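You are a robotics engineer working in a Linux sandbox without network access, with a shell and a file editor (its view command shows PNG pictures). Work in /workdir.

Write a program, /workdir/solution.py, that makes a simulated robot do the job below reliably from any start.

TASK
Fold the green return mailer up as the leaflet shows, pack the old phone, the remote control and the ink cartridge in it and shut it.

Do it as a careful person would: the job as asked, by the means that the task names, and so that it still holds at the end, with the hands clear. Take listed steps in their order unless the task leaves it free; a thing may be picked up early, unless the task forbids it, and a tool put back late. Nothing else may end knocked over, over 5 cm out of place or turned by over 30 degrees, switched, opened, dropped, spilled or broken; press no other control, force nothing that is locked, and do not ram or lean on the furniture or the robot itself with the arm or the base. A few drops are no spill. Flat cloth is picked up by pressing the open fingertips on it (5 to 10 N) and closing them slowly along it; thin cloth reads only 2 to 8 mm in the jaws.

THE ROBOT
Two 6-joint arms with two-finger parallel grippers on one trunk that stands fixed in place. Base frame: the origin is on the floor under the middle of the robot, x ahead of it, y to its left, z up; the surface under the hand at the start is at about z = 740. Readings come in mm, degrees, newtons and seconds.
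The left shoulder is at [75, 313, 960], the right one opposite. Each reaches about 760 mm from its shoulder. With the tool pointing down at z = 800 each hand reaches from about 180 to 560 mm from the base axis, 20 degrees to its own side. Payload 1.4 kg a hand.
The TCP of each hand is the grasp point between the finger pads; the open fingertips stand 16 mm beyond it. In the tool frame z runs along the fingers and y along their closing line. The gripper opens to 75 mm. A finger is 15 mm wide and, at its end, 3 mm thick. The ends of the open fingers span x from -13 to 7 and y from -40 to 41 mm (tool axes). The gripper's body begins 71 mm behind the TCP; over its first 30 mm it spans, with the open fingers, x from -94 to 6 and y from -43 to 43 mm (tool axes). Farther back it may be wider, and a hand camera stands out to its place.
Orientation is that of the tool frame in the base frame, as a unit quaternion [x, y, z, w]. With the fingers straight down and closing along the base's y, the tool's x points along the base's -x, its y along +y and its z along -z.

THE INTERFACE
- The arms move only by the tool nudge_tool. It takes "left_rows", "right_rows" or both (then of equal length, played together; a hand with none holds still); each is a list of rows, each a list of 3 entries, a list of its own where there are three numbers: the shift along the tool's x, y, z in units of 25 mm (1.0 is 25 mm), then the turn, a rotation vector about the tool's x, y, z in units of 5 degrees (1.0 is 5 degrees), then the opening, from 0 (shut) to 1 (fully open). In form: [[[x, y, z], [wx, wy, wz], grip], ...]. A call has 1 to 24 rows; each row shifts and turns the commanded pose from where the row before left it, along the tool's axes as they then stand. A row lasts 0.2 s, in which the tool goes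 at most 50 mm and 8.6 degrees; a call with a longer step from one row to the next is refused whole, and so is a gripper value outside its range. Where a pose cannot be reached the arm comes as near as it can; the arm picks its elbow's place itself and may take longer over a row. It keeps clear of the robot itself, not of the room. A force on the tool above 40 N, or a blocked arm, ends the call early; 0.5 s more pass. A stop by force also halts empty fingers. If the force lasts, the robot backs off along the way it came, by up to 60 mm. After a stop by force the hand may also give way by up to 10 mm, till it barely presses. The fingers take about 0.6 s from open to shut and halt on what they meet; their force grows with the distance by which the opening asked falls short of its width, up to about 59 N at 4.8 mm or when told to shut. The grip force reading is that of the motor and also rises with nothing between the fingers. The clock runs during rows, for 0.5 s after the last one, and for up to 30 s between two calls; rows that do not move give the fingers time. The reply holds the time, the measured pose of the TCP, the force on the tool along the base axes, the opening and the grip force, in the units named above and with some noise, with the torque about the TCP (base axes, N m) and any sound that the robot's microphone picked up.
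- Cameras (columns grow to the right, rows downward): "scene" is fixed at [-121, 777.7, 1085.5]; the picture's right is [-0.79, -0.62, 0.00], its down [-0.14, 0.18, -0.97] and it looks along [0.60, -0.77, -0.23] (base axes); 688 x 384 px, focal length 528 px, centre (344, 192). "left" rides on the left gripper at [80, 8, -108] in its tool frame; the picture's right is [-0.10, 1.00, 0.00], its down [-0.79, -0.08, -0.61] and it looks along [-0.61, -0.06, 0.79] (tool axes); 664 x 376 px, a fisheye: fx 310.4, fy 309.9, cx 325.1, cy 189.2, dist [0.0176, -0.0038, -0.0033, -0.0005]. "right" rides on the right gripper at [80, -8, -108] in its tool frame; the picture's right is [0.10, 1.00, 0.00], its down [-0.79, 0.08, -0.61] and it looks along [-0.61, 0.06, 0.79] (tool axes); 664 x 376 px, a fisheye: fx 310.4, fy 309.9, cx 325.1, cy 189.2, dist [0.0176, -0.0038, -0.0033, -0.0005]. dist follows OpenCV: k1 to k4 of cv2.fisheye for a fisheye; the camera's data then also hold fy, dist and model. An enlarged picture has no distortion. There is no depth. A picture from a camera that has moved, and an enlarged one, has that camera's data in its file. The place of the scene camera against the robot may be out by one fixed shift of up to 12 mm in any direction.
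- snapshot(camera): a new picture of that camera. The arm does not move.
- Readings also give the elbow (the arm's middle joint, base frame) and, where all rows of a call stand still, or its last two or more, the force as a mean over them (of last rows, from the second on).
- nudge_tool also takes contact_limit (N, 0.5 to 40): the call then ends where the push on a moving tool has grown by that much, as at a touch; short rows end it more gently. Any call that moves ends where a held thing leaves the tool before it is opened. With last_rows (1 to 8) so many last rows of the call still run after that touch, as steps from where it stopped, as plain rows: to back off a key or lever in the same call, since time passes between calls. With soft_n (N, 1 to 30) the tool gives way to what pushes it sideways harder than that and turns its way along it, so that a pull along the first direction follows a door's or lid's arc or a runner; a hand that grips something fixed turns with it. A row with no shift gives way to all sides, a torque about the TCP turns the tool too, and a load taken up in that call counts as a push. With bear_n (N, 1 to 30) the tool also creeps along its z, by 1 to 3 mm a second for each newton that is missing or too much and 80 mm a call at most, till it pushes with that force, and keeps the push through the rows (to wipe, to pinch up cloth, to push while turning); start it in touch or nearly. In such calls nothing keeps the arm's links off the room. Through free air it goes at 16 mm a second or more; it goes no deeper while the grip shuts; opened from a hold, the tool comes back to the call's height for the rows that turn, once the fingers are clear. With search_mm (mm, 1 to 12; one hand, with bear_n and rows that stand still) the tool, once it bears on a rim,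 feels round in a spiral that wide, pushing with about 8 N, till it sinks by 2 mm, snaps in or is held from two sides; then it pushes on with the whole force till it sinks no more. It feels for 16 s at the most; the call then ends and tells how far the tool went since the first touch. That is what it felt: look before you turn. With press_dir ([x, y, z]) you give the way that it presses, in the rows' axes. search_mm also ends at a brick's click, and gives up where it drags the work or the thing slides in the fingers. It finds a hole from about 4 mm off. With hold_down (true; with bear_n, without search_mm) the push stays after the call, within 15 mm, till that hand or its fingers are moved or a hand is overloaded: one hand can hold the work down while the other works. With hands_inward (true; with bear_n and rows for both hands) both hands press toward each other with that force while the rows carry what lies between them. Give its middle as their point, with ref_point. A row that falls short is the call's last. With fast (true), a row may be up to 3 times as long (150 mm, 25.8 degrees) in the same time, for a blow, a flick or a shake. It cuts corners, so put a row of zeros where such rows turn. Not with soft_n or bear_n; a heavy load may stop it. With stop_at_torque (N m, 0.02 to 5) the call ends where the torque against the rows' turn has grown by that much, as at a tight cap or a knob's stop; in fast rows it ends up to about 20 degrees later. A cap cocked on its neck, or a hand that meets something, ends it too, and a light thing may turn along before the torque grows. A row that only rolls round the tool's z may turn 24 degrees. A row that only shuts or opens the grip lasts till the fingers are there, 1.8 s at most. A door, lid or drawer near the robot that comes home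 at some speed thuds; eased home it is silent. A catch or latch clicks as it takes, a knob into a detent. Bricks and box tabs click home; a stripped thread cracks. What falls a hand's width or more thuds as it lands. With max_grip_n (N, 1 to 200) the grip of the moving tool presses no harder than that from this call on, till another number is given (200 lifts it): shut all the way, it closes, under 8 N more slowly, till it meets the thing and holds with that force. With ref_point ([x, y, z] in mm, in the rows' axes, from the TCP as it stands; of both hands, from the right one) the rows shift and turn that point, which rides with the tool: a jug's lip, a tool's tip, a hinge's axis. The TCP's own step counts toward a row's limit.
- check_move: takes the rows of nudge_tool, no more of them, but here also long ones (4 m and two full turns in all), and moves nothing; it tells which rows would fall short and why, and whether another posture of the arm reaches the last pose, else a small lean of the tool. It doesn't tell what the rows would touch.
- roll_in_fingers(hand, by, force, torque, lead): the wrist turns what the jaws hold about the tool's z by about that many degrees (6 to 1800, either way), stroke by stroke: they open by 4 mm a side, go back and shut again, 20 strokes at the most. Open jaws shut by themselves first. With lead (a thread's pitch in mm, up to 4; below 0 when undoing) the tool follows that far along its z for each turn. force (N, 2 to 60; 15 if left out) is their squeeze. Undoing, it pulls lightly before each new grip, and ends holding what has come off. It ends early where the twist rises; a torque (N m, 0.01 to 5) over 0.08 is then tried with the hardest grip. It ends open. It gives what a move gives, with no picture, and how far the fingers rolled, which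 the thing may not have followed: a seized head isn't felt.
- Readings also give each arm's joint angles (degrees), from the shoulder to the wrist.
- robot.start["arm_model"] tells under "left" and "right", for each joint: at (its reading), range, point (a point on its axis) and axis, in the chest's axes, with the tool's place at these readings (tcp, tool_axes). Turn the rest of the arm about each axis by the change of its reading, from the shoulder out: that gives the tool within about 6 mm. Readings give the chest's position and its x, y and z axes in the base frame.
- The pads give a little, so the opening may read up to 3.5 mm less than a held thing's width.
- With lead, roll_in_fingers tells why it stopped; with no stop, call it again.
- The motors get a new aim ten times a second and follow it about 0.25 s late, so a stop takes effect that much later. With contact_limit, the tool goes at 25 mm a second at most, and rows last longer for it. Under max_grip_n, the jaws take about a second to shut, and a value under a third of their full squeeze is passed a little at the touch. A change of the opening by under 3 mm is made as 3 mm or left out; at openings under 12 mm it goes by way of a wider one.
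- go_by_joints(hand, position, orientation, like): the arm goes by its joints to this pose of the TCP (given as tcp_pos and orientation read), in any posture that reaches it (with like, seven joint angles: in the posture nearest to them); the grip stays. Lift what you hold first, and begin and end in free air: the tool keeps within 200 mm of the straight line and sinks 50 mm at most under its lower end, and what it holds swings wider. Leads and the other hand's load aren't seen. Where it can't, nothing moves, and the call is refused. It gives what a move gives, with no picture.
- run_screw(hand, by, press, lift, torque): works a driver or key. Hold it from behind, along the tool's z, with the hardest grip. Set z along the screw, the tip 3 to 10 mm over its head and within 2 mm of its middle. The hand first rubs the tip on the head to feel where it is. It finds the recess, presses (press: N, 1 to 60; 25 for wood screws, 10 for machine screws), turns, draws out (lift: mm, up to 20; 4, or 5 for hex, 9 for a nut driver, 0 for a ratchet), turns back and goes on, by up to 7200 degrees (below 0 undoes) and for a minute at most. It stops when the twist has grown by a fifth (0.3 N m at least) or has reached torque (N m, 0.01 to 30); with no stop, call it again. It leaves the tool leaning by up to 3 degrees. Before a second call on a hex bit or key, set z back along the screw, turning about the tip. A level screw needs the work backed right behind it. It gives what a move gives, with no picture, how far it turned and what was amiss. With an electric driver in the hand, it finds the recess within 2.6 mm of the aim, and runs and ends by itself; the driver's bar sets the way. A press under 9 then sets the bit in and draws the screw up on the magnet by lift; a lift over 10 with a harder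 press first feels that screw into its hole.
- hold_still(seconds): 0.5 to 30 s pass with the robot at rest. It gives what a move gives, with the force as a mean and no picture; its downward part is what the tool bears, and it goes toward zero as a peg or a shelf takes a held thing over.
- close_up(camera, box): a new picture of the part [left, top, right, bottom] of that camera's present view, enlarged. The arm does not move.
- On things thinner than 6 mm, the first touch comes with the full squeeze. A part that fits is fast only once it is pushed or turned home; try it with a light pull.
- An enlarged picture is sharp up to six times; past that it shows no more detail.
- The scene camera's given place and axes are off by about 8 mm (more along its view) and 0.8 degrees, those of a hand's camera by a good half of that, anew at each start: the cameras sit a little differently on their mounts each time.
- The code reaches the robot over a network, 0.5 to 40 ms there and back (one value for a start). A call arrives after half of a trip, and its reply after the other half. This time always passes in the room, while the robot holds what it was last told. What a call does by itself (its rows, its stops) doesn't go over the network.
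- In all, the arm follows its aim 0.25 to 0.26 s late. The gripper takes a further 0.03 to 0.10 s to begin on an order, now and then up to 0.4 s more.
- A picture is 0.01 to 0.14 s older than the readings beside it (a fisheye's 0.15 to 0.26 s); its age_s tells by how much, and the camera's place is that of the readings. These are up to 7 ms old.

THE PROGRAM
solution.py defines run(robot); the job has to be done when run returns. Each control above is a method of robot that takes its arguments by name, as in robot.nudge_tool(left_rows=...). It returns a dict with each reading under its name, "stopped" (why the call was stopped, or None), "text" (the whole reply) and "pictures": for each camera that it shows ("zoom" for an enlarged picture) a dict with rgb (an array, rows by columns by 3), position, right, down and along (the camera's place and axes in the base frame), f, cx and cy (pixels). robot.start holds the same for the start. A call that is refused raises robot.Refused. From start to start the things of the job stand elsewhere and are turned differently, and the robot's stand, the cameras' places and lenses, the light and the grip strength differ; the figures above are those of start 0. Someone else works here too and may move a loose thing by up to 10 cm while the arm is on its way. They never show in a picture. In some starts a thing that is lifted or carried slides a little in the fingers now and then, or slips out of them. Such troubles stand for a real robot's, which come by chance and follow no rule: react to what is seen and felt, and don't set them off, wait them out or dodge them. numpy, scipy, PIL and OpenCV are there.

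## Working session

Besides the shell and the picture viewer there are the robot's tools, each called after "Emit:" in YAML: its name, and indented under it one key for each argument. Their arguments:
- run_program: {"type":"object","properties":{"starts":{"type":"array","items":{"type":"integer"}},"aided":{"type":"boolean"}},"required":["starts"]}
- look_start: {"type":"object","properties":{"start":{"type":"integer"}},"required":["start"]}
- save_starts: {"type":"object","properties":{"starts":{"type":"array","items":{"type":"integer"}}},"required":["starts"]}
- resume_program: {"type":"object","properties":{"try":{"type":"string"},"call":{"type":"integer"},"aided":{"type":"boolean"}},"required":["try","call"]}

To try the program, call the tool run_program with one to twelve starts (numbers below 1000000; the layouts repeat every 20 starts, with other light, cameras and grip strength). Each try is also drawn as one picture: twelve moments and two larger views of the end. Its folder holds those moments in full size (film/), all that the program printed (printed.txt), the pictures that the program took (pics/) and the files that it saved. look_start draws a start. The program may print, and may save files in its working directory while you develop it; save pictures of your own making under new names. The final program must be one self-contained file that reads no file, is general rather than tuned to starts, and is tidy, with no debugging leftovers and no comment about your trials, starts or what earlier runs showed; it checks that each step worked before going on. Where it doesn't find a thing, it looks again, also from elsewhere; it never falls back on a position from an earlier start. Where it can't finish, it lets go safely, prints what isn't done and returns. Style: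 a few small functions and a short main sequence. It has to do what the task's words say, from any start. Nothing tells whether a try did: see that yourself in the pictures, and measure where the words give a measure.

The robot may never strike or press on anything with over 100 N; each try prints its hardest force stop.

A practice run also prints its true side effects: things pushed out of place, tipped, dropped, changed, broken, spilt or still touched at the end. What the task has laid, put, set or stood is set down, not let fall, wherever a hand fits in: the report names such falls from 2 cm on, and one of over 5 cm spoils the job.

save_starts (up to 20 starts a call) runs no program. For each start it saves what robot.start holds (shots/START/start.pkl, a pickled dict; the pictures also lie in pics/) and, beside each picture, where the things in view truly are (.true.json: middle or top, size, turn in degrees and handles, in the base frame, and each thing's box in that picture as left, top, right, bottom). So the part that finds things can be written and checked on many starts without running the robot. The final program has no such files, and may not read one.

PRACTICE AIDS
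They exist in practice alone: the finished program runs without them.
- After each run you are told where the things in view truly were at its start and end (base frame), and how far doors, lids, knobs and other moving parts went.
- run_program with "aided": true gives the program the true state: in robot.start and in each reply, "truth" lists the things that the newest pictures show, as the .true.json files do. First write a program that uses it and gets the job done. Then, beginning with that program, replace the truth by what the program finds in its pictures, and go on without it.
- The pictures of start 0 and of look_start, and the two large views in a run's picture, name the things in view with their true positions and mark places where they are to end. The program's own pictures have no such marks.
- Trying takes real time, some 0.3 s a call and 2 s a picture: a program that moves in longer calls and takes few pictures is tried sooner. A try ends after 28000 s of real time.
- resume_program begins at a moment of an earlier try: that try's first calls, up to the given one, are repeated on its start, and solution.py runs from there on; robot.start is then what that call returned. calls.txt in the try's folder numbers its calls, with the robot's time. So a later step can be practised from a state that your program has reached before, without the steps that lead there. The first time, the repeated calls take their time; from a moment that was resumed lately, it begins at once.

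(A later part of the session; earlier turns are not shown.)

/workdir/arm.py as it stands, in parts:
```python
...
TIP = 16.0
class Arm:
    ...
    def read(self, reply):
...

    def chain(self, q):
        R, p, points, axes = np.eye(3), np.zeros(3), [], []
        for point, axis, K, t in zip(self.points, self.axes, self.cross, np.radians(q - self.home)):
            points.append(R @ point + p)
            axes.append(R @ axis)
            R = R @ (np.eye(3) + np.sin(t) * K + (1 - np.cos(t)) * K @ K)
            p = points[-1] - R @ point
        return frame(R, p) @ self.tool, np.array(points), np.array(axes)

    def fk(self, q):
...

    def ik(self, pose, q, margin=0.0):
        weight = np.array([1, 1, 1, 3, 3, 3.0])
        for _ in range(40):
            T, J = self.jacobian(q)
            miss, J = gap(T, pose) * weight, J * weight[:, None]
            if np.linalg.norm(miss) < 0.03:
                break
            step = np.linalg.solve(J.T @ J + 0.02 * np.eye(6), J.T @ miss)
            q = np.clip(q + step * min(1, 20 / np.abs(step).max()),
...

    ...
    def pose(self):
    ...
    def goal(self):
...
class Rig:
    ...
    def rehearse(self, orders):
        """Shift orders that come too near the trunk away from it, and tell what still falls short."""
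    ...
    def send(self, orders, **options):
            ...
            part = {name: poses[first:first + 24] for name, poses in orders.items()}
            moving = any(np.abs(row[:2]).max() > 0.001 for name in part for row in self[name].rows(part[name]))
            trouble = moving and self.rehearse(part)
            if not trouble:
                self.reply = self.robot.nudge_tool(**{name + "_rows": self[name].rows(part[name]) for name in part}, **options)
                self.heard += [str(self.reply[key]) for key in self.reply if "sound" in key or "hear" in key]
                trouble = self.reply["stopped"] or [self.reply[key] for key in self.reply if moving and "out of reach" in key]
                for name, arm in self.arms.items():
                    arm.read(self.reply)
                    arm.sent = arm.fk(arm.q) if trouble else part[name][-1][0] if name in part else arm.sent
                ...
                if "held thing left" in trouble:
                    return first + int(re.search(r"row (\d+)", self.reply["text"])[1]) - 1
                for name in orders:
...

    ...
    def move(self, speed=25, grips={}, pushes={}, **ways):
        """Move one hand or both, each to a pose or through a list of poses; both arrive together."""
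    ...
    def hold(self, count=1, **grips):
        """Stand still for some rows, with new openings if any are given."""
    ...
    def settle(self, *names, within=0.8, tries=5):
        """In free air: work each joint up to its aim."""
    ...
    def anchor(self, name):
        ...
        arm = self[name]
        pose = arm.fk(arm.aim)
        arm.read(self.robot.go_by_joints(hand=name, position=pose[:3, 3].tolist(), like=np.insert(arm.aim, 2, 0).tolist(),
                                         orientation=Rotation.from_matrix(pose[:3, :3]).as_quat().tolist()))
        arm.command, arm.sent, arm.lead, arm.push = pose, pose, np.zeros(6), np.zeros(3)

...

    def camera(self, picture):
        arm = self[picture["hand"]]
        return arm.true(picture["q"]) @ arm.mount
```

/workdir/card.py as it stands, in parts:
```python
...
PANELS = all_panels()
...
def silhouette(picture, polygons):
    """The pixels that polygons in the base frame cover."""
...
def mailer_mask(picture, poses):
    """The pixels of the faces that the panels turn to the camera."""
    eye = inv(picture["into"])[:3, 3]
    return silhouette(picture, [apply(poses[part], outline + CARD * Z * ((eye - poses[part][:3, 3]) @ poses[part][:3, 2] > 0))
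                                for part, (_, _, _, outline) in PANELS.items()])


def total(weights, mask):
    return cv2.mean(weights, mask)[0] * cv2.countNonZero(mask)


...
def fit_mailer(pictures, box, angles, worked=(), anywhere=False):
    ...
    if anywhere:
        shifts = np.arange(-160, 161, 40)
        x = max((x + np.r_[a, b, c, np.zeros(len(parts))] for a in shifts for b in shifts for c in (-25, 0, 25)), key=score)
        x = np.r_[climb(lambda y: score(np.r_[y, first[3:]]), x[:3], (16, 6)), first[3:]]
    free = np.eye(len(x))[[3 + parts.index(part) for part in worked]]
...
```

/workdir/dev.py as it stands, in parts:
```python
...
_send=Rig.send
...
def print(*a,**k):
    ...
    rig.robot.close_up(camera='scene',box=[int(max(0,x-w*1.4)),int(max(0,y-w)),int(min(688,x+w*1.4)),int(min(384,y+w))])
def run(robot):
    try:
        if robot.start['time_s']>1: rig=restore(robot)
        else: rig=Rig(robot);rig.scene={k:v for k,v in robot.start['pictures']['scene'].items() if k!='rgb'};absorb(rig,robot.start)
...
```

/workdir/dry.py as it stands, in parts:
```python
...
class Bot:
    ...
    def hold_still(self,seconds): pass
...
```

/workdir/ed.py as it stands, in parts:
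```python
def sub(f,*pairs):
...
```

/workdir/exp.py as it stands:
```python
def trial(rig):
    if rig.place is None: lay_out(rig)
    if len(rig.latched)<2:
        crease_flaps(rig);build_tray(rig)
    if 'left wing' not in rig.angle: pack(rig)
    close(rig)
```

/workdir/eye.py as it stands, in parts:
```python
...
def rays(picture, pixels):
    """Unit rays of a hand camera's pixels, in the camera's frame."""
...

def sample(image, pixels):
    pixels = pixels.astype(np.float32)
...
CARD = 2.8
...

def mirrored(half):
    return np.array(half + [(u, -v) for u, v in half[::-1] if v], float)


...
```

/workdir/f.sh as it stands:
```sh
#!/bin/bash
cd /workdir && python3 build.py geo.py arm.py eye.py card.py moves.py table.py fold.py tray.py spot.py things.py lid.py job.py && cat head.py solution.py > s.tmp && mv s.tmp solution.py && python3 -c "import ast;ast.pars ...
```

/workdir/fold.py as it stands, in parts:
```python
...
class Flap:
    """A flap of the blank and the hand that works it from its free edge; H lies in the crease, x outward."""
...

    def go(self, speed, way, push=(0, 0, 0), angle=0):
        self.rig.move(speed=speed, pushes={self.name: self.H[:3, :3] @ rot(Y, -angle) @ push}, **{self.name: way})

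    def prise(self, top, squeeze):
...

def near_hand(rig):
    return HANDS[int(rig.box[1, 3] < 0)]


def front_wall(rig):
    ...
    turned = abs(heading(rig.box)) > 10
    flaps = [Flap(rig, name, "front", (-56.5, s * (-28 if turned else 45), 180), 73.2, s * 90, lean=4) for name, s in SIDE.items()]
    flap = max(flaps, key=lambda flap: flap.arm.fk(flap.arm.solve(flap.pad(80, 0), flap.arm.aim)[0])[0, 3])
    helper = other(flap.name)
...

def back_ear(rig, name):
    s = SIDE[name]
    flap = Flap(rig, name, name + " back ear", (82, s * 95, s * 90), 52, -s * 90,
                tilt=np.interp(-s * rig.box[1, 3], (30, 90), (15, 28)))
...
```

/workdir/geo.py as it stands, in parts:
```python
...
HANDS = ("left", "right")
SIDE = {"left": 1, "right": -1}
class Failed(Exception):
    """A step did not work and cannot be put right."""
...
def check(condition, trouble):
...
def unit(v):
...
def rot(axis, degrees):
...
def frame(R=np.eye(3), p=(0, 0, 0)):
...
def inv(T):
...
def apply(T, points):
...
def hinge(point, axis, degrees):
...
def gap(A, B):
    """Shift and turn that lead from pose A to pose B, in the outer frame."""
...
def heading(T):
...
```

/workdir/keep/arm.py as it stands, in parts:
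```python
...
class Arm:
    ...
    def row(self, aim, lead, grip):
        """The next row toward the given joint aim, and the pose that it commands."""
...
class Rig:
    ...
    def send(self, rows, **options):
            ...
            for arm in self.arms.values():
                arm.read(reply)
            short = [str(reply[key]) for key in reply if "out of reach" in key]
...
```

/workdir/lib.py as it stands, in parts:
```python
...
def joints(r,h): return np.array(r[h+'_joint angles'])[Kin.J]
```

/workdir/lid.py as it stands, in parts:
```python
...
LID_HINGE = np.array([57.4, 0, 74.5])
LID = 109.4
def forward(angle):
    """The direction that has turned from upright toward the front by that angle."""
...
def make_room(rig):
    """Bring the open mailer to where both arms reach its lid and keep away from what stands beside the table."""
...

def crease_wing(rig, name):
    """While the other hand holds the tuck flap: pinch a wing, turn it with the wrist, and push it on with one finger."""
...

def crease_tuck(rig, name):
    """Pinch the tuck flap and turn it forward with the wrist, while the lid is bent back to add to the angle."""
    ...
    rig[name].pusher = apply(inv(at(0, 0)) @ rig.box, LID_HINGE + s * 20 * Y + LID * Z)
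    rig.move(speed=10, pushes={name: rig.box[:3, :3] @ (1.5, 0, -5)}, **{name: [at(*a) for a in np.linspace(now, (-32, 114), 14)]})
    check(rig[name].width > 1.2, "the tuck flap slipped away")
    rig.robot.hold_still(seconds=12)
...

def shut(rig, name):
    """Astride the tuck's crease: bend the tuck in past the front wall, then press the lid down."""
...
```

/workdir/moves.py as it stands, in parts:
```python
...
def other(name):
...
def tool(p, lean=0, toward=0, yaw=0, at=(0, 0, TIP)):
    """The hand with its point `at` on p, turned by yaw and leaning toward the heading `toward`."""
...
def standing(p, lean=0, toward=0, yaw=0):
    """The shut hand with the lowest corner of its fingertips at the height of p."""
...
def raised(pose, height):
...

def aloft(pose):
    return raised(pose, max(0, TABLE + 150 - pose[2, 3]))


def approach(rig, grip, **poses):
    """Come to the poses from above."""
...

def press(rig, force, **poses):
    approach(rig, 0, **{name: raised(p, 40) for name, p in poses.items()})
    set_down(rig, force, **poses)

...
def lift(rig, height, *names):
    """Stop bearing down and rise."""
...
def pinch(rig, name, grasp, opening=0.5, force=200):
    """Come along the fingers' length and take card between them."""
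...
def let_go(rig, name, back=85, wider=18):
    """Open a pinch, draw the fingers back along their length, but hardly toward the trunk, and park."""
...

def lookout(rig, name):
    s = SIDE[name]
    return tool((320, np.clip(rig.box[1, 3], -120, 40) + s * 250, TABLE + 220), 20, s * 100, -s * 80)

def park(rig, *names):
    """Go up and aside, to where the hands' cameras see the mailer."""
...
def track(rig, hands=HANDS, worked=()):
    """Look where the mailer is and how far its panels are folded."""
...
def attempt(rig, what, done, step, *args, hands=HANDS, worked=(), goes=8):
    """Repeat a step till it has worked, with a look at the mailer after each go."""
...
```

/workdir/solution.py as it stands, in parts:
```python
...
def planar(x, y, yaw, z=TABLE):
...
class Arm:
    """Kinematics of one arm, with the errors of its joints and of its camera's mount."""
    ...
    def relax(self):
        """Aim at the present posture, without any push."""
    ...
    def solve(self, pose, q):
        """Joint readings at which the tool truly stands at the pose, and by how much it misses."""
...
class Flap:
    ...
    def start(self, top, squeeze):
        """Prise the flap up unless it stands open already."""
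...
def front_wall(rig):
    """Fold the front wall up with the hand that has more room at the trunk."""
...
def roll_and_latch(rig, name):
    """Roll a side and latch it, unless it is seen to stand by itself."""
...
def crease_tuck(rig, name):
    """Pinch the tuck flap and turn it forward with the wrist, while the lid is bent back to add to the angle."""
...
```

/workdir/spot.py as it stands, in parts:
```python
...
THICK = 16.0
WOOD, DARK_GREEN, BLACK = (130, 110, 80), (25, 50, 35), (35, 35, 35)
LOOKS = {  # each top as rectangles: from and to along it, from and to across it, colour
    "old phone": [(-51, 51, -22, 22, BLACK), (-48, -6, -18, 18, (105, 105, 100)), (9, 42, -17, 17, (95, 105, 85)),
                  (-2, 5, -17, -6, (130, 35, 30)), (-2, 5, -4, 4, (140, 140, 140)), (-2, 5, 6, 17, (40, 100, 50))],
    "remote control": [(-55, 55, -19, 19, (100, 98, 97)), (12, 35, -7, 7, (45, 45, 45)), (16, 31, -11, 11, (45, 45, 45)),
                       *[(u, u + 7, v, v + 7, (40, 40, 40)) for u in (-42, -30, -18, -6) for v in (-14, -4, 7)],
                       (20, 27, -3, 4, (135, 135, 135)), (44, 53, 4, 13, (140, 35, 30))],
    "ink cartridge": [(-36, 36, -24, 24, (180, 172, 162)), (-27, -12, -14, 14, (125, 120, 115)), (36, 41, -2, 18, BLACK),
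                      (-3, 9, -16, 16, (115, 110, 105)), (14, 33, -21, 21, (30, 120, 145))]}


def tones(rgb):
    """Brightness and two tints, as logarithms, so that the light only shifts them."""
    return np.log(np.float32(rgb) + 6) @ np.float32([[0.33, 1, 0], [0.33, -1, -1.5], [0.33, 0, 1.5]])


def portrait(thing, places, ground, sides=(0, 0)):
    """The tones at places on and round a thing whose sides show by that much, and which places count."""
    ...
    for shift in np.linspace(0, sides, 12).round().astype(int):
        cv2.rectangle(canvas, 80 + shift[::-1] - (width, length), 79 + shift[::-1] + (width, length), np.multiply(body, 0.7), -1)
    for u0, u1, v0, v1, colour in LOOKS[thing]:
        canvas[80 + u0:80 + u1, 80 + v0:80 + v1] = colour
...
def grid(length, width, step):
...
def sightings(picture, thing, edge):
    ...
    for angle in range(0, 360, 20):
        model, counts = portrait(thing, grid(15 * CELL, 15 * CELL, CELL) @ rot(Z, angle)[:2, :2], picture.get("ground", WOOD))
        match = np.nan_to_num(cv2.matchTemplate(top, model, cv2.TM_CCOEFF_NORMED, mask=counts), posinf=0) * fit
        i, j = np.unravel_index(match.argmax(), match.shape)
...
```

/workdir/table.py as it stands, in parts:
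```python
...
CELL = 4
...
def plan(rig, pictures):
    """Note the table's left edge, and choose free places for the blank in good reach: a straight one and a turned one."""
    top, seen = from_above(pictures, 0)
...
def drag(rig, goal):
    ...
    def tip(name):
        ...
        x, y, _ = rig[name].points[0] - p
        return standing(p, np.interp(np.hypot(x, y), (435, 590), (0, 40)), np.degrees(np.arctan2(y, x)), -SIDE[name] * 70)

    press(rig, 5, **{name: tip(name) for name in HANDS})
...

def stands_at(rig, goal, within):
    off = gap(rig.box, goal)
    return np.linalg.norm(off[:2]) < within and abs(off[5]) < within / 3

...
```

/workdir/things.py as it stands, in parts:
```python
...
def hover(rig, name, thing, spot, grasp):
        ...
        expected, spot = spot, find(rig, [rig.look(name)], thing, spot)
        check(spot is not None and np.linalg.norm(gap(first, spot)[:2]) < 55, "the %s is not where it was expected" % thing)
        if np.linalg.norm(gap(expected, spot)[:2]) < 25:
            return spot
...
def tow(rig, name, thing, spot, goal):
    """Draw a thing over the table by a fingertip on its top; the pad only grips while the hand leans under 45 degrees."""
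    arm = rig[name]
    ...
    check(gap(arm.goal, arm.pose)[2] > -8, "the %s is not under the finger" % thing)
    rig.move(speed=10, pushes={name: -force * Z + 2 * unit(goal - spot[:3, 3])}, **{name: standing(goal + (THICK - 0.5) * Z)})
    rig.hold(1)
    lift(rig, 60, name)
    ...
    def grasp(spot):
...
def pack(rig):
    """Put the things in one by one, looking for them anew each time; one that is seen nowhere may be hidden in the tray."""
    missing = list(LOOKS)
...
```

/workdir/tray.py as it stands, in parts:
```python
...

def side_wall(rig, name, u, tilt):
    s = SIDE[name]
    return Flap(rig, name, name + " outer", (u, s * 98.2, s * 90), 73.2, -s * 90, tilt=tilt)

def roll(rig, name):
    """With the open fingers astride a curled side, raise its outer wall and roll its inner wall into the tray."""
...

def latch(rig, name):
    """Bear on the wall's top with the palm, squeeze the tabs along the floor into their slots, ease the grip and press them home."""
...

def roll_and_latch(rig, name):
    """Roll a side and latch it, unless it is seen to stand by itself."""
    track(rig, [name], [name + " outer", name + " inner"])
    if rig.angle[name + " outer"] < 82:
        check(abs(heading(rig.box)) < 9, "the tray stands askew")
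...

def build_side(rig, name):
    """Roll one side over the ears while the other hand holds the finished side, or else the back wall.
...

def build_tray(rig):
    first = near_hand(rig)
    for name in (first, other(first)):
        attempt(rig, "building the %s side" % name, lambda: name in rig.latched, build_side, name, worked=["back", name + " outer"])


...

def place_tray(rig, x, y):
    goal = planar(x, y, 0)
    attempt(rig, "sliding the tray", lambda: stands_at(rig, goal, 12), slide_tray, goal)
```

```bash
cd /workdir; cat ed.py build.py; head -30 dry.py; awk 'length>120{print FILENAME":"FNR": "length}' geo.py arm.py eye.py card.py moves.py table.py fold.py tray.py spot.py things.py lid.py job.py head.py | tr '\n' ' '; grep -n "rays(" *.py | grep -v "^final\|^solution" | cut -c1-100
```

```text
def sub(f,*pairs):
    s=open(f).read()
    for a,b in pairs:
        if isinstance(a,tuple): a=s[s.index(a[0]):s.index(a[1],s.index(a[0])) if a[1] else None]
        assert a in s,(f,a[:60]);s=s.replace(a,b)
    open(f,'w').write(s)
import sys,re
out=''
for f in sys.argv[1:]:
    out+=re.sub(r'^from (geo|arm|eye|dev|card|job|things|fold|lid|moves|table|tray|spot) import \*\n','',open(f).read(),flags=re.M).strip('\n')+'\n\n\n'
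open('solution.py','w').write(out.rstrip('\n')+'\n')
from lid import *
import lid,things,tray,fold,table,moves,pickle,glob
PARTS=np.array([(95,0,-115),(108,0,-115),(95,12,-104),(95,-12,-104),(-94,43,-60),(-94,-43,-60),(-94,43,-100),(-94,-43,-100),(6,43,-66),(6,-43,-66),(6,40,16),(6,-40,16)],float)
S=pickle.load(open('shots/5/start.pkl','rb'))
class Bot:
    Refused=KeyError
    def hold_still(self,seconds): pass
class Dry(Rig):
    def __init__(s,box,err=None):
        s.robot=Bot();s.arms={h:Arm(S,h) for h in HANDS};s.heard=['click'];s.box=box;s.minx=999;s.latched=set();s.creased=set();s.edge=400
        s.angle={'front':82,'tuck':68,'lid':0}
        for h in HANDS:
            a=s[h];s.angle.update({h+' outer':28,h+' inner':35})
            if err is not None: a.set_errors(err[h])
            a.q=a.solve(lookout(s,h),a.home)[0];a.relax()
    def send(s,rows,**o):
        for h,r in rows.items():
            a=s[h];a.q=a.aim;a.width=max(2,a.grip*75)
            for T,_ in r:
                p=apply(T,PARTS);m=(p[:,2]>795)&(p[:,2]<870)
                if m.any(): s.minx=min(s.minx,p[m,0].min())
        s.heard=['click']
    def anchor(s,h): s[h].relax()
    def settle(s,*a,**k): pass
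for m in (lid,things,tray,fold,table,moves): m.check=lambda *a:None;m.track=lambda *a,**k:None
lid.make_room=lambda r:None
things.hover=lambda rig,name,thing,spot,grasp:(approach(rig,1,**{name:raised(grasp(spot),60)}),spot)[1]
def test(op,x,y,yaw=0,err=None):
    r=Dry(planar(x,y,yaw),err)
    try: op(r);park(r,*HANDS)
arm.py:164: 130 arm.py:179: 127 arm.py:181: 126 arm.py:271: 122 card.py:63: 126 card.py:110: 124 table.py:69: 122 table.py:95: 122 fold.py:110: 131 tray.py:61: 133 tray.py:68: 122 tray.py:129: 132 spot.py:9: 121 spot.py:12: 121 spot.py:25: 129 spot.py:73: 126 things.py:36: 124 things.py:43: 122 things.py:65: 126 things.py:156: 124 lid.py:20: 121 lid.py:78: 131 lid.py:120: 125 lid.py:133: 132 lid.py:134: 126 eye.py:15:def rays(picture, pixels):
vis.py:25:def rays(c,px):
```

```bash
cd /workdir && mkdir -p bak3 && cp head.py geo.py arm.py eye.py card.py moves.py table.py fold.py tray.py spot.py things.py lid.py job.py solution.py bak3/ && cat > e1.py <<'EOF'
from ed import sub
s=open('head.py').read()
sub('eye.py',(('def rays(','def sample('),''),
 ('def mirrored(half):\n','def mirrored(half):\n    """A whole outline from its left half."""\n'))
sub('arm.py',
 ('''            short = re.findall(r"(left|right) hand would fall short: row ([\\d, ]+) \\((.*)", self.robot.check_move(**rows)["text"])
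''','''            verdict = self.robot.check_move(**rows)["text"]
            short = re.findall(r"(left|right) hand would fall short: row ([\\d, ]+) \\((.*)", verdict)
'''),
 (('''            moving = any(np.abs(row[:2])''','''                for name, arm in self.arms.items():
                    arm.read(self.reply)'''),
 '''            moving = any(np.abs(row[:2]).max() > 0.001 for name in part for row in self[name].rows(part[name]))
            trouble = moving and self.rehearse(part)
            if not trouble:
                rows = {name + "_rows": self[name].rows(part[name]) for name in part}
                reply = self.robot.nudge_tool(**rows, **options)
                self.heard += [str(reply[key]) for key in reply if "sound" in key or "hear" in key]
                trouble = reply["stopped"] or [reply[key] for key in reply if moving and "out of reach" in key]
'''),
 ('arm.read(self.reply)','arm.read(reply)'),('self.reply["text"]','reply["text"]'),
 (('''        pose = arm.fk(arm.aim)
        arm.read(self.robot.go_by_joints''','''        arm.command, arm.sent, arm.lead'''),
 '''        pose, joints = arm.fk(arm.aim), np.insert(arm.aim, 2, 0)
        arm.read(self.robot.go_by_joints(hand=name, position=pose[:3, 3].tolist(), like=joints.tolist(),
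                                         orientation=Rotation.from_matrix(pose[:3, :3]).as_quat().tolist()))
'''),
 ('''    def camera(self, picture):
''','''    def camera(self, picture):
        """The true pose of the camera that took a picture."""
'''),
 ('''    def chain(self, q):
''','''    def chain(self, q):
        """The tool's pose at these joint angles, with a point on each joint's axis and the axes."""
'''),
 ('''    def ik(self, pose, q, margin=0.0):
''','''    def ik(self, pose, q, margin=0.0):
        """The joint angles near q that come closest to the pose, and by how much they miss it."""
'''))
sub('card.py',
 (('''    eye = inv(picture["into"])[:3, 3]
    return silhouette''','''def total('''),
 '''    eye, faces = inv(picture["into"])[:3, 3], []
    for part, (_, _, _, outline) in PANELS.items():
        inner_face = (eye - poses[part][:3, 3]) @ poses[part][:3, 2] > 0
        faces.append(apply(poses[part], outline + CARD * Z * inner_face))
    return silhouette(picture, faces)


'''),
 ('''        shifts = np.arange(-160, 161, 40)
        x = max((x + np.r_[a, b, c, np.zeros(len(parts))] for a in shifts for b in shifts for c in (-25, 0, 25)), key=score)
''','''        shifts = itertools.product(range(-160, 161, 40), range(-160, 161, 40), (-25, 0, 25))
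        x = max((x + np.r_[shift, np.zeros(len(parts))] for shift in shifts), key=score)
'''))
sub('moves.py',
 ('def press(rig, force, **poses):\n','def press(rig, force, **poses):\n    """Come over the poses with shut fingers and bear down there."""\n'),
 ('def aloft(pose):\n','def aloft(pose):\n    """The pose, raised if need be to clear the walls."""\n'),
 ('def lookout(rig, name):\n','def lookout(rig, name):\n    """The hand\'s place above and beside the mailer."""\n'))
sub('table.py',
 ('"""Note the table\'s left edge, and choose free places for the blank in good reach: a straight one and a turned one."""',
  '"""Note the table\'s left edge, and choose two free places in good reach for the blank: straight and turned."""'),
 ('''        return standing(p, np.interp(np.hypot(x, y), (435, 590), (0, 40)), np.degrees(np.arctan2(y, x)), -SIDE[name] * 70)
''','''        lean = np.interp(np.hypot(x, y), (435, 590), (0, 40))
        return standing(p, lean, np.degrees(np.arctan2(y, x)), -SIDE[name] * 70)
'''),
 ('def stands_at(rig, goal, within):\n','def stands_at(rig, goal, within):\n    """Whether the mailer is within so many mm, and a third as many degrees, of the goal."""\n'))
sub('fold.py',
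 ('''    flaps = [Flap(rig, name, "front", (-56.5, s * (-28 if turned else 45), 180), 73.2, s * 90, lean=4) for name, s in SIDE.items()]
''','''    aside = -28 if turned else 45
    flaps = [Flap(rig, name, "front", (-56.5, s * aside, 180), 73.2, s * 90, lean=4) for name, s in SIDE.items()]
'''),
 ('def near_hand(rig):\n','def near_hand(rig):\n    """The hand on whose side the mailer stands."""\n'),
 ('def back_ear(rig, name):\n','def back_ear(rig, name):\n    """Fold up an ear of the back wall while that lies flat."""\n'),
 ('''    def go(self, speed, way, push=(0, 0, 0), angle=0):
''','''    def go(self, speed, way, push=(0, 0, 0), angle=0):
        """Move with a push that is given in the axes of the flap when it stands at that angle."""
'''))
sub('tray.py',
 ('def side_wall(rig, name, u, tilt):\n','def side_wall(rig, name, u, tilt):\n    """The outer wall on the hand\'s side, worked at u along it."""\n'),
 (('def latch(rig, name):','def roll_and_latch'),
 '''def palm(rig, name, *forces, z=8, lean=0):
    """With the fingers astride a rolled side, bear on its top with the palm, with one force after the other."""
    flap, arm = side_wall(rig, name, 10, 35), rig[name]
    arm.pusher, down = np.array([6, 0, -66]), np.array([-0.1, -0.1 * SIDE[name], -1])
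    for force in forces:
        if force < 17 or np.linalg.norm(arm.force) < 30:
            flap.go(3, [flap.tip(1.4 - 1.1 * lean, z, lean, -5)] * 3, force * down)
            rig.hold(2)


def latch(rig, name):
    """Under the palm, squeeze the tabs along the floor to their slots, then ease the grip and press till they click."""
    rig.heard = []
    for load in (14, 12, 16, 10, 14):
        palm(rig, name, 0, z=16)
        rig.hold(2, **{name: 14 / 75})
        with contextlib.suppress(CutShort):
            palm(rig, name, 6, load)
            for squeeze in (55, 2):
                rig.squeeze(name, squeeze)
            check(6 < rig[name].width < 14, "the fingers do not hold the side's two walls")
            palm(rig, name, 16, 19, 22)
            rig.hold(20, **{name: 14 / 75})
        if "click" in str(rig.heard):
            return
    raise Failed("the tabs did not click")


def seat(rig, name):
    """Press a latched side home with the fingers open, and draw them off it."""
    with contextlib.suppress(CutShort):
        palm(rig, name, 6)
    rig.hold(3, **{name: 32 / 75})
    with contextlib.suppress(CutShort):
        palm(rig, name, 12, 16, 19, lean=-5)
    rig.robot.hold_still(seconds=6)
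    palm(rig, name, 0, z=16)
    let_go(rig, name, wider=0)


'''),
 (('''    if rig.angle[name + " outer"] < 82:''','def build_side'),
 '''    loose = rig.angle[name + " outer"] < 82
    if loose:
        check(abs(heading(rig.box)) < 9, "the tray stands askew")
        roll(rig, name)
        latch(rig, name)
    rig.angle.update({name + " outer": 90, name + " top": 87, name + " inner": 93, "front": 88, "back": 89})
    rig.latched.add(name)
    if loose:
        seat(rig, name)


'''),
 ('''def build_tray(rig):
    first''','''def build_tray(rig):
    """Raise the back wall and build both sides, the nearer one first."""
    first'''),
 ('''build_side, name, worked=["back", name + " outer"])''','''build_side, name,
                worked=["back", name + " outer"])'''),
 ('def place_tray(rig, x, y):\n','def place_tray(rig, x, y):\n    """Bring the tray to that place, square to the robot."""\n'))
sub('spot.py',
 (('LOOKS = {','def tones'),
 '''LOOKS = {  # each top as rectangles: from and to along it, from and to across it, colour
    "old phone": [
        (-51, 51, -22, 22, BLACK), (-48, -6, -18, 18, (105, 105, 100)), (9, 42, -17, 17, (95, 105, 85)),
        (-2, 5, -17, -6, (130, 35, 30)), (-2, 5, -4, 4, (140, 140, 140)), (-2, 5, 6, 17, (40, 100, 50))],
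    "remote control": [
        (-55, 55, -19, 19, (100, 98, 97)), (12, 35, -7, 7, (45, 45, 45)), (16, 31, -11, 11, (45, 45, 45)),
        *[(u, u + 7, v, v + 7, (40, 40, 40)) for u in (-42, -30, -18, -6) for v in (-14, -4, 7)],
        (20, 27, -3, 4, (135, 135, 135)), (44, 53, 4, 13, (140, 35, 30))],
    "ink cartridge": [
        (-36, 36, -24, 24, (180, 172, 162)), (-27, -12, -14, 14, (125, 120, 115)), (36, 41, -2, 18, BLACK),
        (-3, 9, -16, 16, (115, 110, 105)), (14, 33, -21, 21, (30, 120, 145))]}


'''),
 ('''        cv2.rectangle(canvas, 80 + shift[::-1] - (width, length), 79 + shift[::-1] + (width, length), np.multiply(body, 0.7), -1)
''','''        middle = 80 + shift[::-1]
        cv2.rectangle(canvas, middle - (width, length), middle + (width, length) - 1, np.multiply(body, 0.7), -1)
'''),
 ('''        model, counts = portrait(thing, grid(15 * CELL, 15 * CELL, CELL) @ rot(Z, angle)[:2, :2], picture.get("ground", WOOD))
''','''        places = grid(15 * CELL, 15 * CELL, CELL) @ rot(Z, angle)[:2, :2]
        model, counts = portrait(thing, places, picture.get("ground", WOOD))
'''))
sub('things.py',
 ('''        check(spot is not None and np.linalg.norm(gap(first, spot)[:2]) < 55, "the %s is not where it was expected" % thing)
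''','''        near = spot is not None and np.linalg.norm(gap(first, spot)[:2]) < 55
        check(near, "the %s is not where it was expected" % thing)
'''),
 ('"""Draw a thing over the table by a fingertip on its top; the pad only grips while the hand leans under 45 degrees."""',
  '"""Draw a thing over the table by a fingertip on its top; the pad grips while the hand leans under 45 degrees."""'),
 ('''    rig.move(speed=10, pushes={name: -force * Z + 2 * unit(goal - spot[:3, 3])}, **{name: standing(goal + (THICK - 0.5) * Z)})
''','''    pull = -force * Z + 2 * unit(goal - spot[:3, 3])
    rig.move(speed=10, pushes={name: pull}, **{name: standing(goal + (THICK - 0.5) * Z)})
'''),
 ('"""Put the things in one by one, looking for them anew each time; one that is seen nowhere may be hidden in the tray."""',
  '"""Put the things in one by one, looking for them anew each time; one seen nowhere may be hidden in the tray."""'))
sub('lid.py',
 (('def crease_wing(rig, name):','def crease_tuck'),
 '''class Wing:
    """A wing of the upright lid, and the hand on its side."""

    def __init__(self, rig, name):
        self.rig, self.name, self.arm, self.side = rig, name, rig[name], SIDE[name]
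        self.crease = np.array([57.4, self.side * 87, 136])
        self.grasp = tool((57.4, self.side * 135, 136), 62, self.side * 90, -self.side * 90)
        self.finger = np.sign(self.grasp[0, 1]) * Y

    def at(self, angle, width=CARD):
        """The hand on the wing at that angle; where the wrist's turn ends, the outer fingertip goes on alone."""
        turned = hinge(self.crease, self.side * Z, min(angle, 113)) @ self.grasp
        tip = apply(hinge(self.crease, self.side * Z, angle) @ self.grasp, TIP * Z)
        return self.rig.box @ frame(p=tip - apply(turned, TIP * Z + self.finger * (width - CARD) / 2)) @ turned

    def angle(self):
        """How far the outer fingertip has turned the wing."""
        self.rig.hold(1)
        tip = TIP * Z + self.finger * (self.arm.width - CARD) / 2
        u, v, _ = apply(inv(self.rig.box) @ self.arm.pose, tip) - self.crease
        return np.degrees(np.arctan2(-u, self.side * v)) % 360

    def turn(self, start):
        """Pinch the wing, which stands at `start` degrees, and turn it as far as the wrist goes."""
        rig, name, first = self.rig, self.name, max(start, 28)
        askew = hinge(apply(self.at(start), TIP * Z), self.side * Z, first - start) @ self.at(start)
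        approach(rig, 0.55, **{name: askew @ frame(p=-55 * Z)})
        rig.settle(name, within=2, tries=2)
        rig.move(speed=12, **{name: askew})
        rig.move(speed=4, grips={name: 0.15}, **{name: self.at(first)})
        rig.squeeze(name, 200)
        check(self.arm.width > 1.2, "the wing is not in the fingers")
        rig.move(speed=12, **{name: [self.at(angle) for angle in np.linspace(first + 7, 113, 8)]})

    def overfold(self):
        """Open the pinch, push the wing on with one finger, the harder the less it yields, and keep it there."""
        rig, name = self.rig, self.name
        self.arm.pusher = TIP * Z + self.finger * 8.5
        rig.move(speed=5, grips={name: 17 / 75}, **{name: self.at(120, 17)})
        now, share = self.angle(), 1
        for _ in range(12):
            push = rig.box[:3, :3] @ (share, -self.side * share / 2, 0)
            rig.move(speed=4, pushes={name: push}, **{name: self.at(min(now + 18, 158), 17)})
            before, now = now, self.angle()
            if now > 154:
                break
            share = min(1.75, share + 0.25 * (now < before + 8))
        rig.robot.hold_still(seconds=14)

    def release(self):
        """Follow the wing as it springs back, and draw the fingers off it."""
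        rig, name = self.rig, self.name
        rig.move(speed=10, pushes={name: 0 * Z}, **{name: [self.at(angle, 17) for angle in np.linspace(141, 88, 4)]})
        self.arm.pusher = TIP * Z
        rig.move(speed=15, **{name: self.arm.goal @ frame(p=-55 * Z)})
        park(rig, name)


def crease_wing(rig, name):
    """Fold a wing of the lid in while the other hand holds the tuck flap."""
    make_room(rig)
    s, wing = SIDE[name], Wing(rig, name)
    aside = np.clip(105 + s * rig.box[1, 3], 15, 70)
    pinch(rig, other(name), rig.box @ tool(LID_HINGE + (0, -s * aside, LID + 35), 60, -s * 90, s * 90))
    wing.turn(rig.angle.get(name + " wing", 0))
    wing.overfold()
    rig.creased.add(name)
    rig.angle[name + " wing"] = 90
    wing.release()
    let_go(rig, other(name), 50)


'''),
 ('''    rig.move(speed=10, pushes={name: rig.box[:3, :3] @ (1.5, 0, -5)}, **{name: [at(*a) for a in np.linspace(now, (-32, 114), 14)]})
''','''    way = [at(*angles) for angles in np.linspace(now, (-32, 114), 14)]
    rig.move(speed=10, pushes={name: rig.box[:3, :3] @ (1.5, 0, -5)}, **{name: way})
'''),
 (('def shut(rig, name):',None),
 '''class Lid:
    """The lid, and an open hand astride the crease of its tuck flap; `lid` counts from upright."""

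    REACH = 50

    def __init__(self, rig, name):
        self.rig, self.name, self.arm, self.side, self.box = rig, name, rig[name], SIDE[name], rig.box

    def astride(self, lid, tuck, width, lean, on_lid):
        """The hand with one fingertip on the lid, or else with the other one on the tuck flap."""
        apex = LID_HINGE + (0, self.side * 10, 0) + LID * forward(lid)
        if on_lid:
            p = apex - self.REACH * forward(lid) - 1.4 * forward(lid + 90)
        else:
            p = apex + self.REACH * forward(lid + tuck) - 1.4 * forward(lid + tuck + 90)
        corner, tilt = (6, (1 if on_lid else -1) * self.side * width / 2, TIP), np.interp(lid, (60, 90), (58, 25))
        return self.box @ tool(p, lean, 180, -self.side * 90, corner) @ hinge(corner, Y, -tilt)

    def go(self, lid, tuck, width, lean, on_lid, force):
        self.arm.pusher = np.array([6, on_lid * self.side * width / 2, TIP])
        self.rig.move(speed=6, grips={self.name: width / 75}, pushes={self.name: -force * Z},
                      **{self.name: self.astride(lid, tuck, width, lean, on_lid)})

    def come(self, pose):
        """Come from the hand's own side to just above the pose."""
        way = [frame(p=self.box[:3, 1] * self.side * 50) @ raised(pose, 35), raised(pose, 20)]
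        self.rig.move(speed=35, grips={self.name: 1}, **{self.name: way})
        self.rig.move(speed=15, **{self.name: raised(pose, 5)})
        self.rig.settle(self.name, within=2, tries=2)

    def tuck_in(self, lid, tuck):
        """Lower the lid with its flap bent in so far that it passes the front wall; gives the lid's last angle."""
        def lean():
            return np.clip(lid + tuck / 2 - 90, -32, 24)

        self.come(self.astride(lid, tuck, 75, lean(), False))
        self.go(lid, tuck + 3, 75, lean(), False, 2)
        way = [(lid + 6, 90), (lid + 12, 100)] if lid < 12 else [(lid + 2, 114)]
        way += [(a, b) for a, b in ((25, 106), (38, 114), (50, 118), (60, 118), (68, 114)) if a > way[-1][0]]
        for lid, tuck in way:
            width = min(75, 2 * self.REACH * np.cos(np.radians(tuck / 2)) + 2.4)
            self.go(lid, tuck, width, lean(), False, 3 + 0.5 * (lid > 20))
            check(gap(self.arm.goal, self.arm.pose)[2] < 16, "the lid does not go down")
        return lid

    def press_down(self, lid):
        """Press the lid home and keep it there till its crease has set."""
        self.box = frame(p=gap(self.arm.goal, self.arm.pose)[:3] * (1, 1, 0)) @ self.box
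        self.go(max(lid, 76), 90, 75, 3, True, 7)
        self.go(91, 90, 75, -3, True, 11)
        self.rig.robot.hold_still(seconds=20)


def shut(rig, name):
    """Tuck the lid's flap in, unless it is inside already, and press the lid down."""
    make_room(rig)
    lid, angle, tuck = Lid(rig, name), rig.angle["back"] + rig.angle.get("lid", 0) - 90, rig.angle["tuck"]
    if angle > 66 and tuck > 75:
        lid.come(lid.astride(angle, 90, 75, 3, True))
    else:
        angle = lid.tuck_in(angle, tuck)
    lid.press_down(angle)
    rig.angle.update(lid=91, tuck=88)
    lift(rig, 120, name)


def close(rig):
    """Fold the lid's wings and tuck flap in, shut the lid, and see that all three are inside."""
    for name in HANDS:
        wing = name + " wing"
        attempt(rig, "creasing the " + wing, lambda: name in rig.creased and rig.angle[wing] > 62, crease_wing, name,
                worked=[wing])
    attempt(rig, "creasing the tuck flap", lambda: rig.angle.get("tuck", 0) > 50, crease_tuck, "left",
            worked=["lid", "tuck"])
    attempt(rig, "shutting the lid", lambda: rig.angle["lid"] > 85, shut, "left", worked=["lid", "tuck"])
    flaps = ["left wing", "right wing", "tuck"]
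    track(rig, worked=flaps)
    check(all(rig.angle[part] > 60 for part in flaps), "a flap of the lid is not inside")
'''))
sub('job.py',('def run(robot):\n','def run(robot):\n    """Do the stages in turn; where one cannot be done, let go and tell what is left."""\n'))
EOF
python3 e1.py && grep -n "\.reply" *.py | grep -v "^final\|^solution\|^e1" | cut -c1-140; grep -n "latch\|crease_wing\|shut" dev.py exp.py | cut -c1-160; ./f.sh; awk 'length>120{print FILENAME":"FNR": "length}' solution.py; python3 -m pyflakes solution.py 2>&1 | head; head -12 solution.py
```

```text
dev.py:38:        absorb(rig,rig.reply);s=''
dev.py:42:        snd=[str(v) for k,v in rig.reply.items() if 'sound' in k or 'hear' in k]
dev.py:43:        log('%.0f'%rig.reply['time_s'],who()+s,changes(rig),*snd)
dev.py:44:        t=[l[:90] for l in rig.reply['text'].split('\n') if ('stopped' in l and 'held thing' not in l) or 'out of reach' in l]
dev.py:51:    if d>0: log('%.0f'%rig.reply['time_s'] if 'reply' in rig.__dict__ else 0,'shy',d)
dev.py:75:    pickle.dump((d,{h:rig[h].__dict__ for h in HANDS}),open('ck_%s_%.1f.pkl'%(name,rig.reply['time_s']),'wb'))
dev.py:99:        brief('%.0f'%rig.reply['time_s'],who(),I([*rig.box[:2,3],heading(rig.box)]),'e%.1f,%.1f,%.1f q%.2f'%(*e[[0,1,5]],fit_maile
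dev.py:141:    r=robot.hold_still(seconds=0.5);rig.reply=r;absorb(rig,r)
exp.py:3:    if len(rig.latched)<2:
python3.13: No module named pyflakes
"""Fold the return mailer, pack the phone, the remote control and the ink cartridge in it, and shut it.

Lengths are in mm and angles in degrees; poses are 4 x 4 matrices. The mailer's frame (u, v, z) lies under the
middle of its base, with u toward the lid and v to the left. The arms are calibrated on pictures of the flat blank.
After each step a model of the panels is fitted to the hands' pictures, and the step is repeated if it did not work.
"""
import collections
import contextlib
import itertools
import re

import cv2
```

```bash
cd /workdir && sed -n 28,52p dev.py | cut -c1-170; cat > cmp.py <<'EOF'
import importlib.util,pickle,numpy as np,collections
S=pickle.load(open('shots/5/start.pkl','rb'))
def load(p):
    sp=importlib.util.spec_from_file_location('m',p);m=importlib.util.module_from_spec(sp);sp.loader.exec_module(m);return m
def trace(m,op,ang):
    out=[]
    class Bot:
        Refused=KeyError
        def hold_still(self,seconds): out.append(np.array([seconds]))
    class Dry(m.Rig):
        def __init__(s):
            s.robot=Bot();s.arms={h:m.Arm(S,h) for h in m.HANDS};s.heard=['click'];s.box=m.planar(364,-50,2);s.latched=set();s.creased=set();s.edge=400
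            s.angle=dict(ang);s.tries=collections.Counter();s.place=s.box
            for h in m.HANDS:
                a=s[h];a.q=a.solve(m.lookout(s,h),a.home)[0];a.relax()
        def send(s,rows,**o):
            for h,r in rows.items():
                a=s[h];a.q=a.aim;a.width=max(2,a.grip*75)
                for T,g in r: out.append(np.r_[T.ravel(),g,list(o.values())])
            s.heard=['click']
        def anchor(s,h): s[h].relax()
        def settle(s,*a,**k): out.append(np.array(list(k.values())))
    m.check=lambda *a:None;m.track=lambda *a,**k:None;m.make_room=lambda r:None
    r=Dry();op(m,r)
    return np.concatenate(out),r.angle
A,B=load('bak3/solution.py'),load('solution.py')
base={'front':82,'back':89,'tuck':68,'lid':0,'left outer':28,'left inner':35,'right outer':28,'right inner':35}
for n,op,ang in [('wl',lambda m,r:m.crease_wing(r,'left'),base),('wr',lambda m,r:m.crease_wing(r,'right'),dict(base,**{'right wing':40})),
  ('tuck',lambda m,r:m.crease_tuck(r,'left'),dict(base,tuck=0)),('shut',lambda m,r:m.shut(r,'left'),base),('shut2',lambda m,r:m.shut(r,'left'),dict(base,lid=30)),
  ('shut3',lambda m,r:m.shut(r,'left'),dict(base,lid=80,tuck=85)),('rl',lambda m,r:m.roll_and_latch(r,'left'),base),('rr',lambda m,r:m.roll_and_latch(r,'right'),base),
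  ('front',lambda m,r:m.front_wall(r),dict(front=0))]:
    a,x=trace(A,op,ang);b,y=trace(B,op,ang)
    print(n,len(a),len(b),np.abs(a-b).max() if len(a)==len(b) else None,x==y)
pl=A.grid(60,60,4)
print([np.abs(A.portrait(t,pl,A.WOOD,(7,-5))[0]-B.portrait(t,pl,A.WOOD,(7,-5))[0]).max() for t in A.LOOKS])
EOF
python3 cmp.py
```

```text
    while f:
        c=f.f_code.co_name
        if c not in('play','move','_logged','_track','<module>','run','trial','attempt','go','bear','<lambda>','_survey','send','hold') and f.f_globals is globals(): n.ap
        f=f.f_back
    return '<'.join(n[:2])
_send=Rig.send
def _logged(rig,rows,**o):
    try: return _send(rig,rows,**o)
    finally:
        if 'reply' not in rig.__dict__: return
        absorb(rig,rig.reply);s=''
        for h in rows:
            a=rig[h];d=inv(rig.box)[:3,:3]@gap(a.goal,a.pose)[:3]
            s+=' %s%s o%s w%.1f'%(h[0].upper(),I(apply(inv(rig.box)@a.pose,TIP*Z)),I(d),a.width)+(' f%s'%I(a.force) if np.abs(a.push).max()>7 else '')
        snd=[str(v) for k,v in rig.reply.items() if 'sound' in k or 'hear' in k]
        log('%.0f'%rig.reply['time_s'],who()+s,changes(rig),*snd)
        t=[l[:90] for l in rig.reply['text'].split('\n') if ('stopped' in l and 'held thing' not in l) or 'out of reach' in l]
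        if t: brief('!',who(),t)
Rig.send=_logged
_reh=Rig.rehearse
def _rehearsed(rig,orders):
    before={h:[p[0,3] for p,_ in o] for h,o in orders.items()};r=_reh(rig,orders)
    d=max(p[0,3]-x for h,o in orders.items() for (p,_),x in zip(o,before[h]))
    if d>0: log('%.0f'%rig.reply['time_s'] if 'reply' in rig.__dict__ else 0,'shy',d)
    return r
wl 2376 2376 0.0 True
wr 2325 2325 0.0 True
tuck 2083 2083 0.0 True
shut 1278 1278 0.0 True
shut2 1142 1142 0.0 True
shut3 615 615 0.0 True
rl 4395 4395 0.0 True
rr 4378 4378 0.0 True
front 2476 2476 0.0 True
[np.float32(0.0), np.float32(0.0), np.float32(0.0)]
```

```bash
cd /workdir && python3 - <<'EOF'
from ed import sub
sub('dev.py',('''def _logged(rig,rows,**o):
    try: return _send(rig,rows,**o)
    finally:
''','''class _P:
    def __init__(s,rig,r): s.rig,s.r=rig,r
    def __getattr__(s,k): return getattr(s.r,k)
    def nudge_tool(s,**k): s.rig.reply=s.r.nudge_tool(**k);return s.rig.reply
def _logged(rig,rows,**o):
    r=rig.robot;rig.robot=_P(rig,r)
    try: return _send(rig,rows,**o)
    finally:
        rig.robot=r
'''))
open('head.py','a').write('\n')
EOF
./f.sh && cp solution.py final_v3.py && grep -n -i "truth\|debug\|pickle\|open(\|start [0-9]\|layout\|trial" solution.py; wc -l solution.py; python3 - <<'EOF'
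import ast,re
src=open('/workdir/solution.py').read();t=ast.parse(src)
for n in ast.walk(t):
    if isinstance(n,(ast.FunctionDef,ast.ClassDef)) and len(re.findall(r'\b'+n.name+r'\b',src))<2: print('unused',n.name)
    if isinstance(n,ast.FunctionDef) and n.end_lineno-n.lineno>29: print('long',n.name,n.end_lineno-n.lineno)
for n in t.body:
    if isinstance(n,ast.Assign):
        for x in ast.walk(n.targets[0]):
            if isinstance(x,ast.Name) and len(re.findall(r'\b'+x.id+r'\b',src))<2: print('unused',x.id)
EOF
```

```text
1793 solution.py
long fit_blank 32
long fit_mailer 33
unused run
unused __getitem__
```

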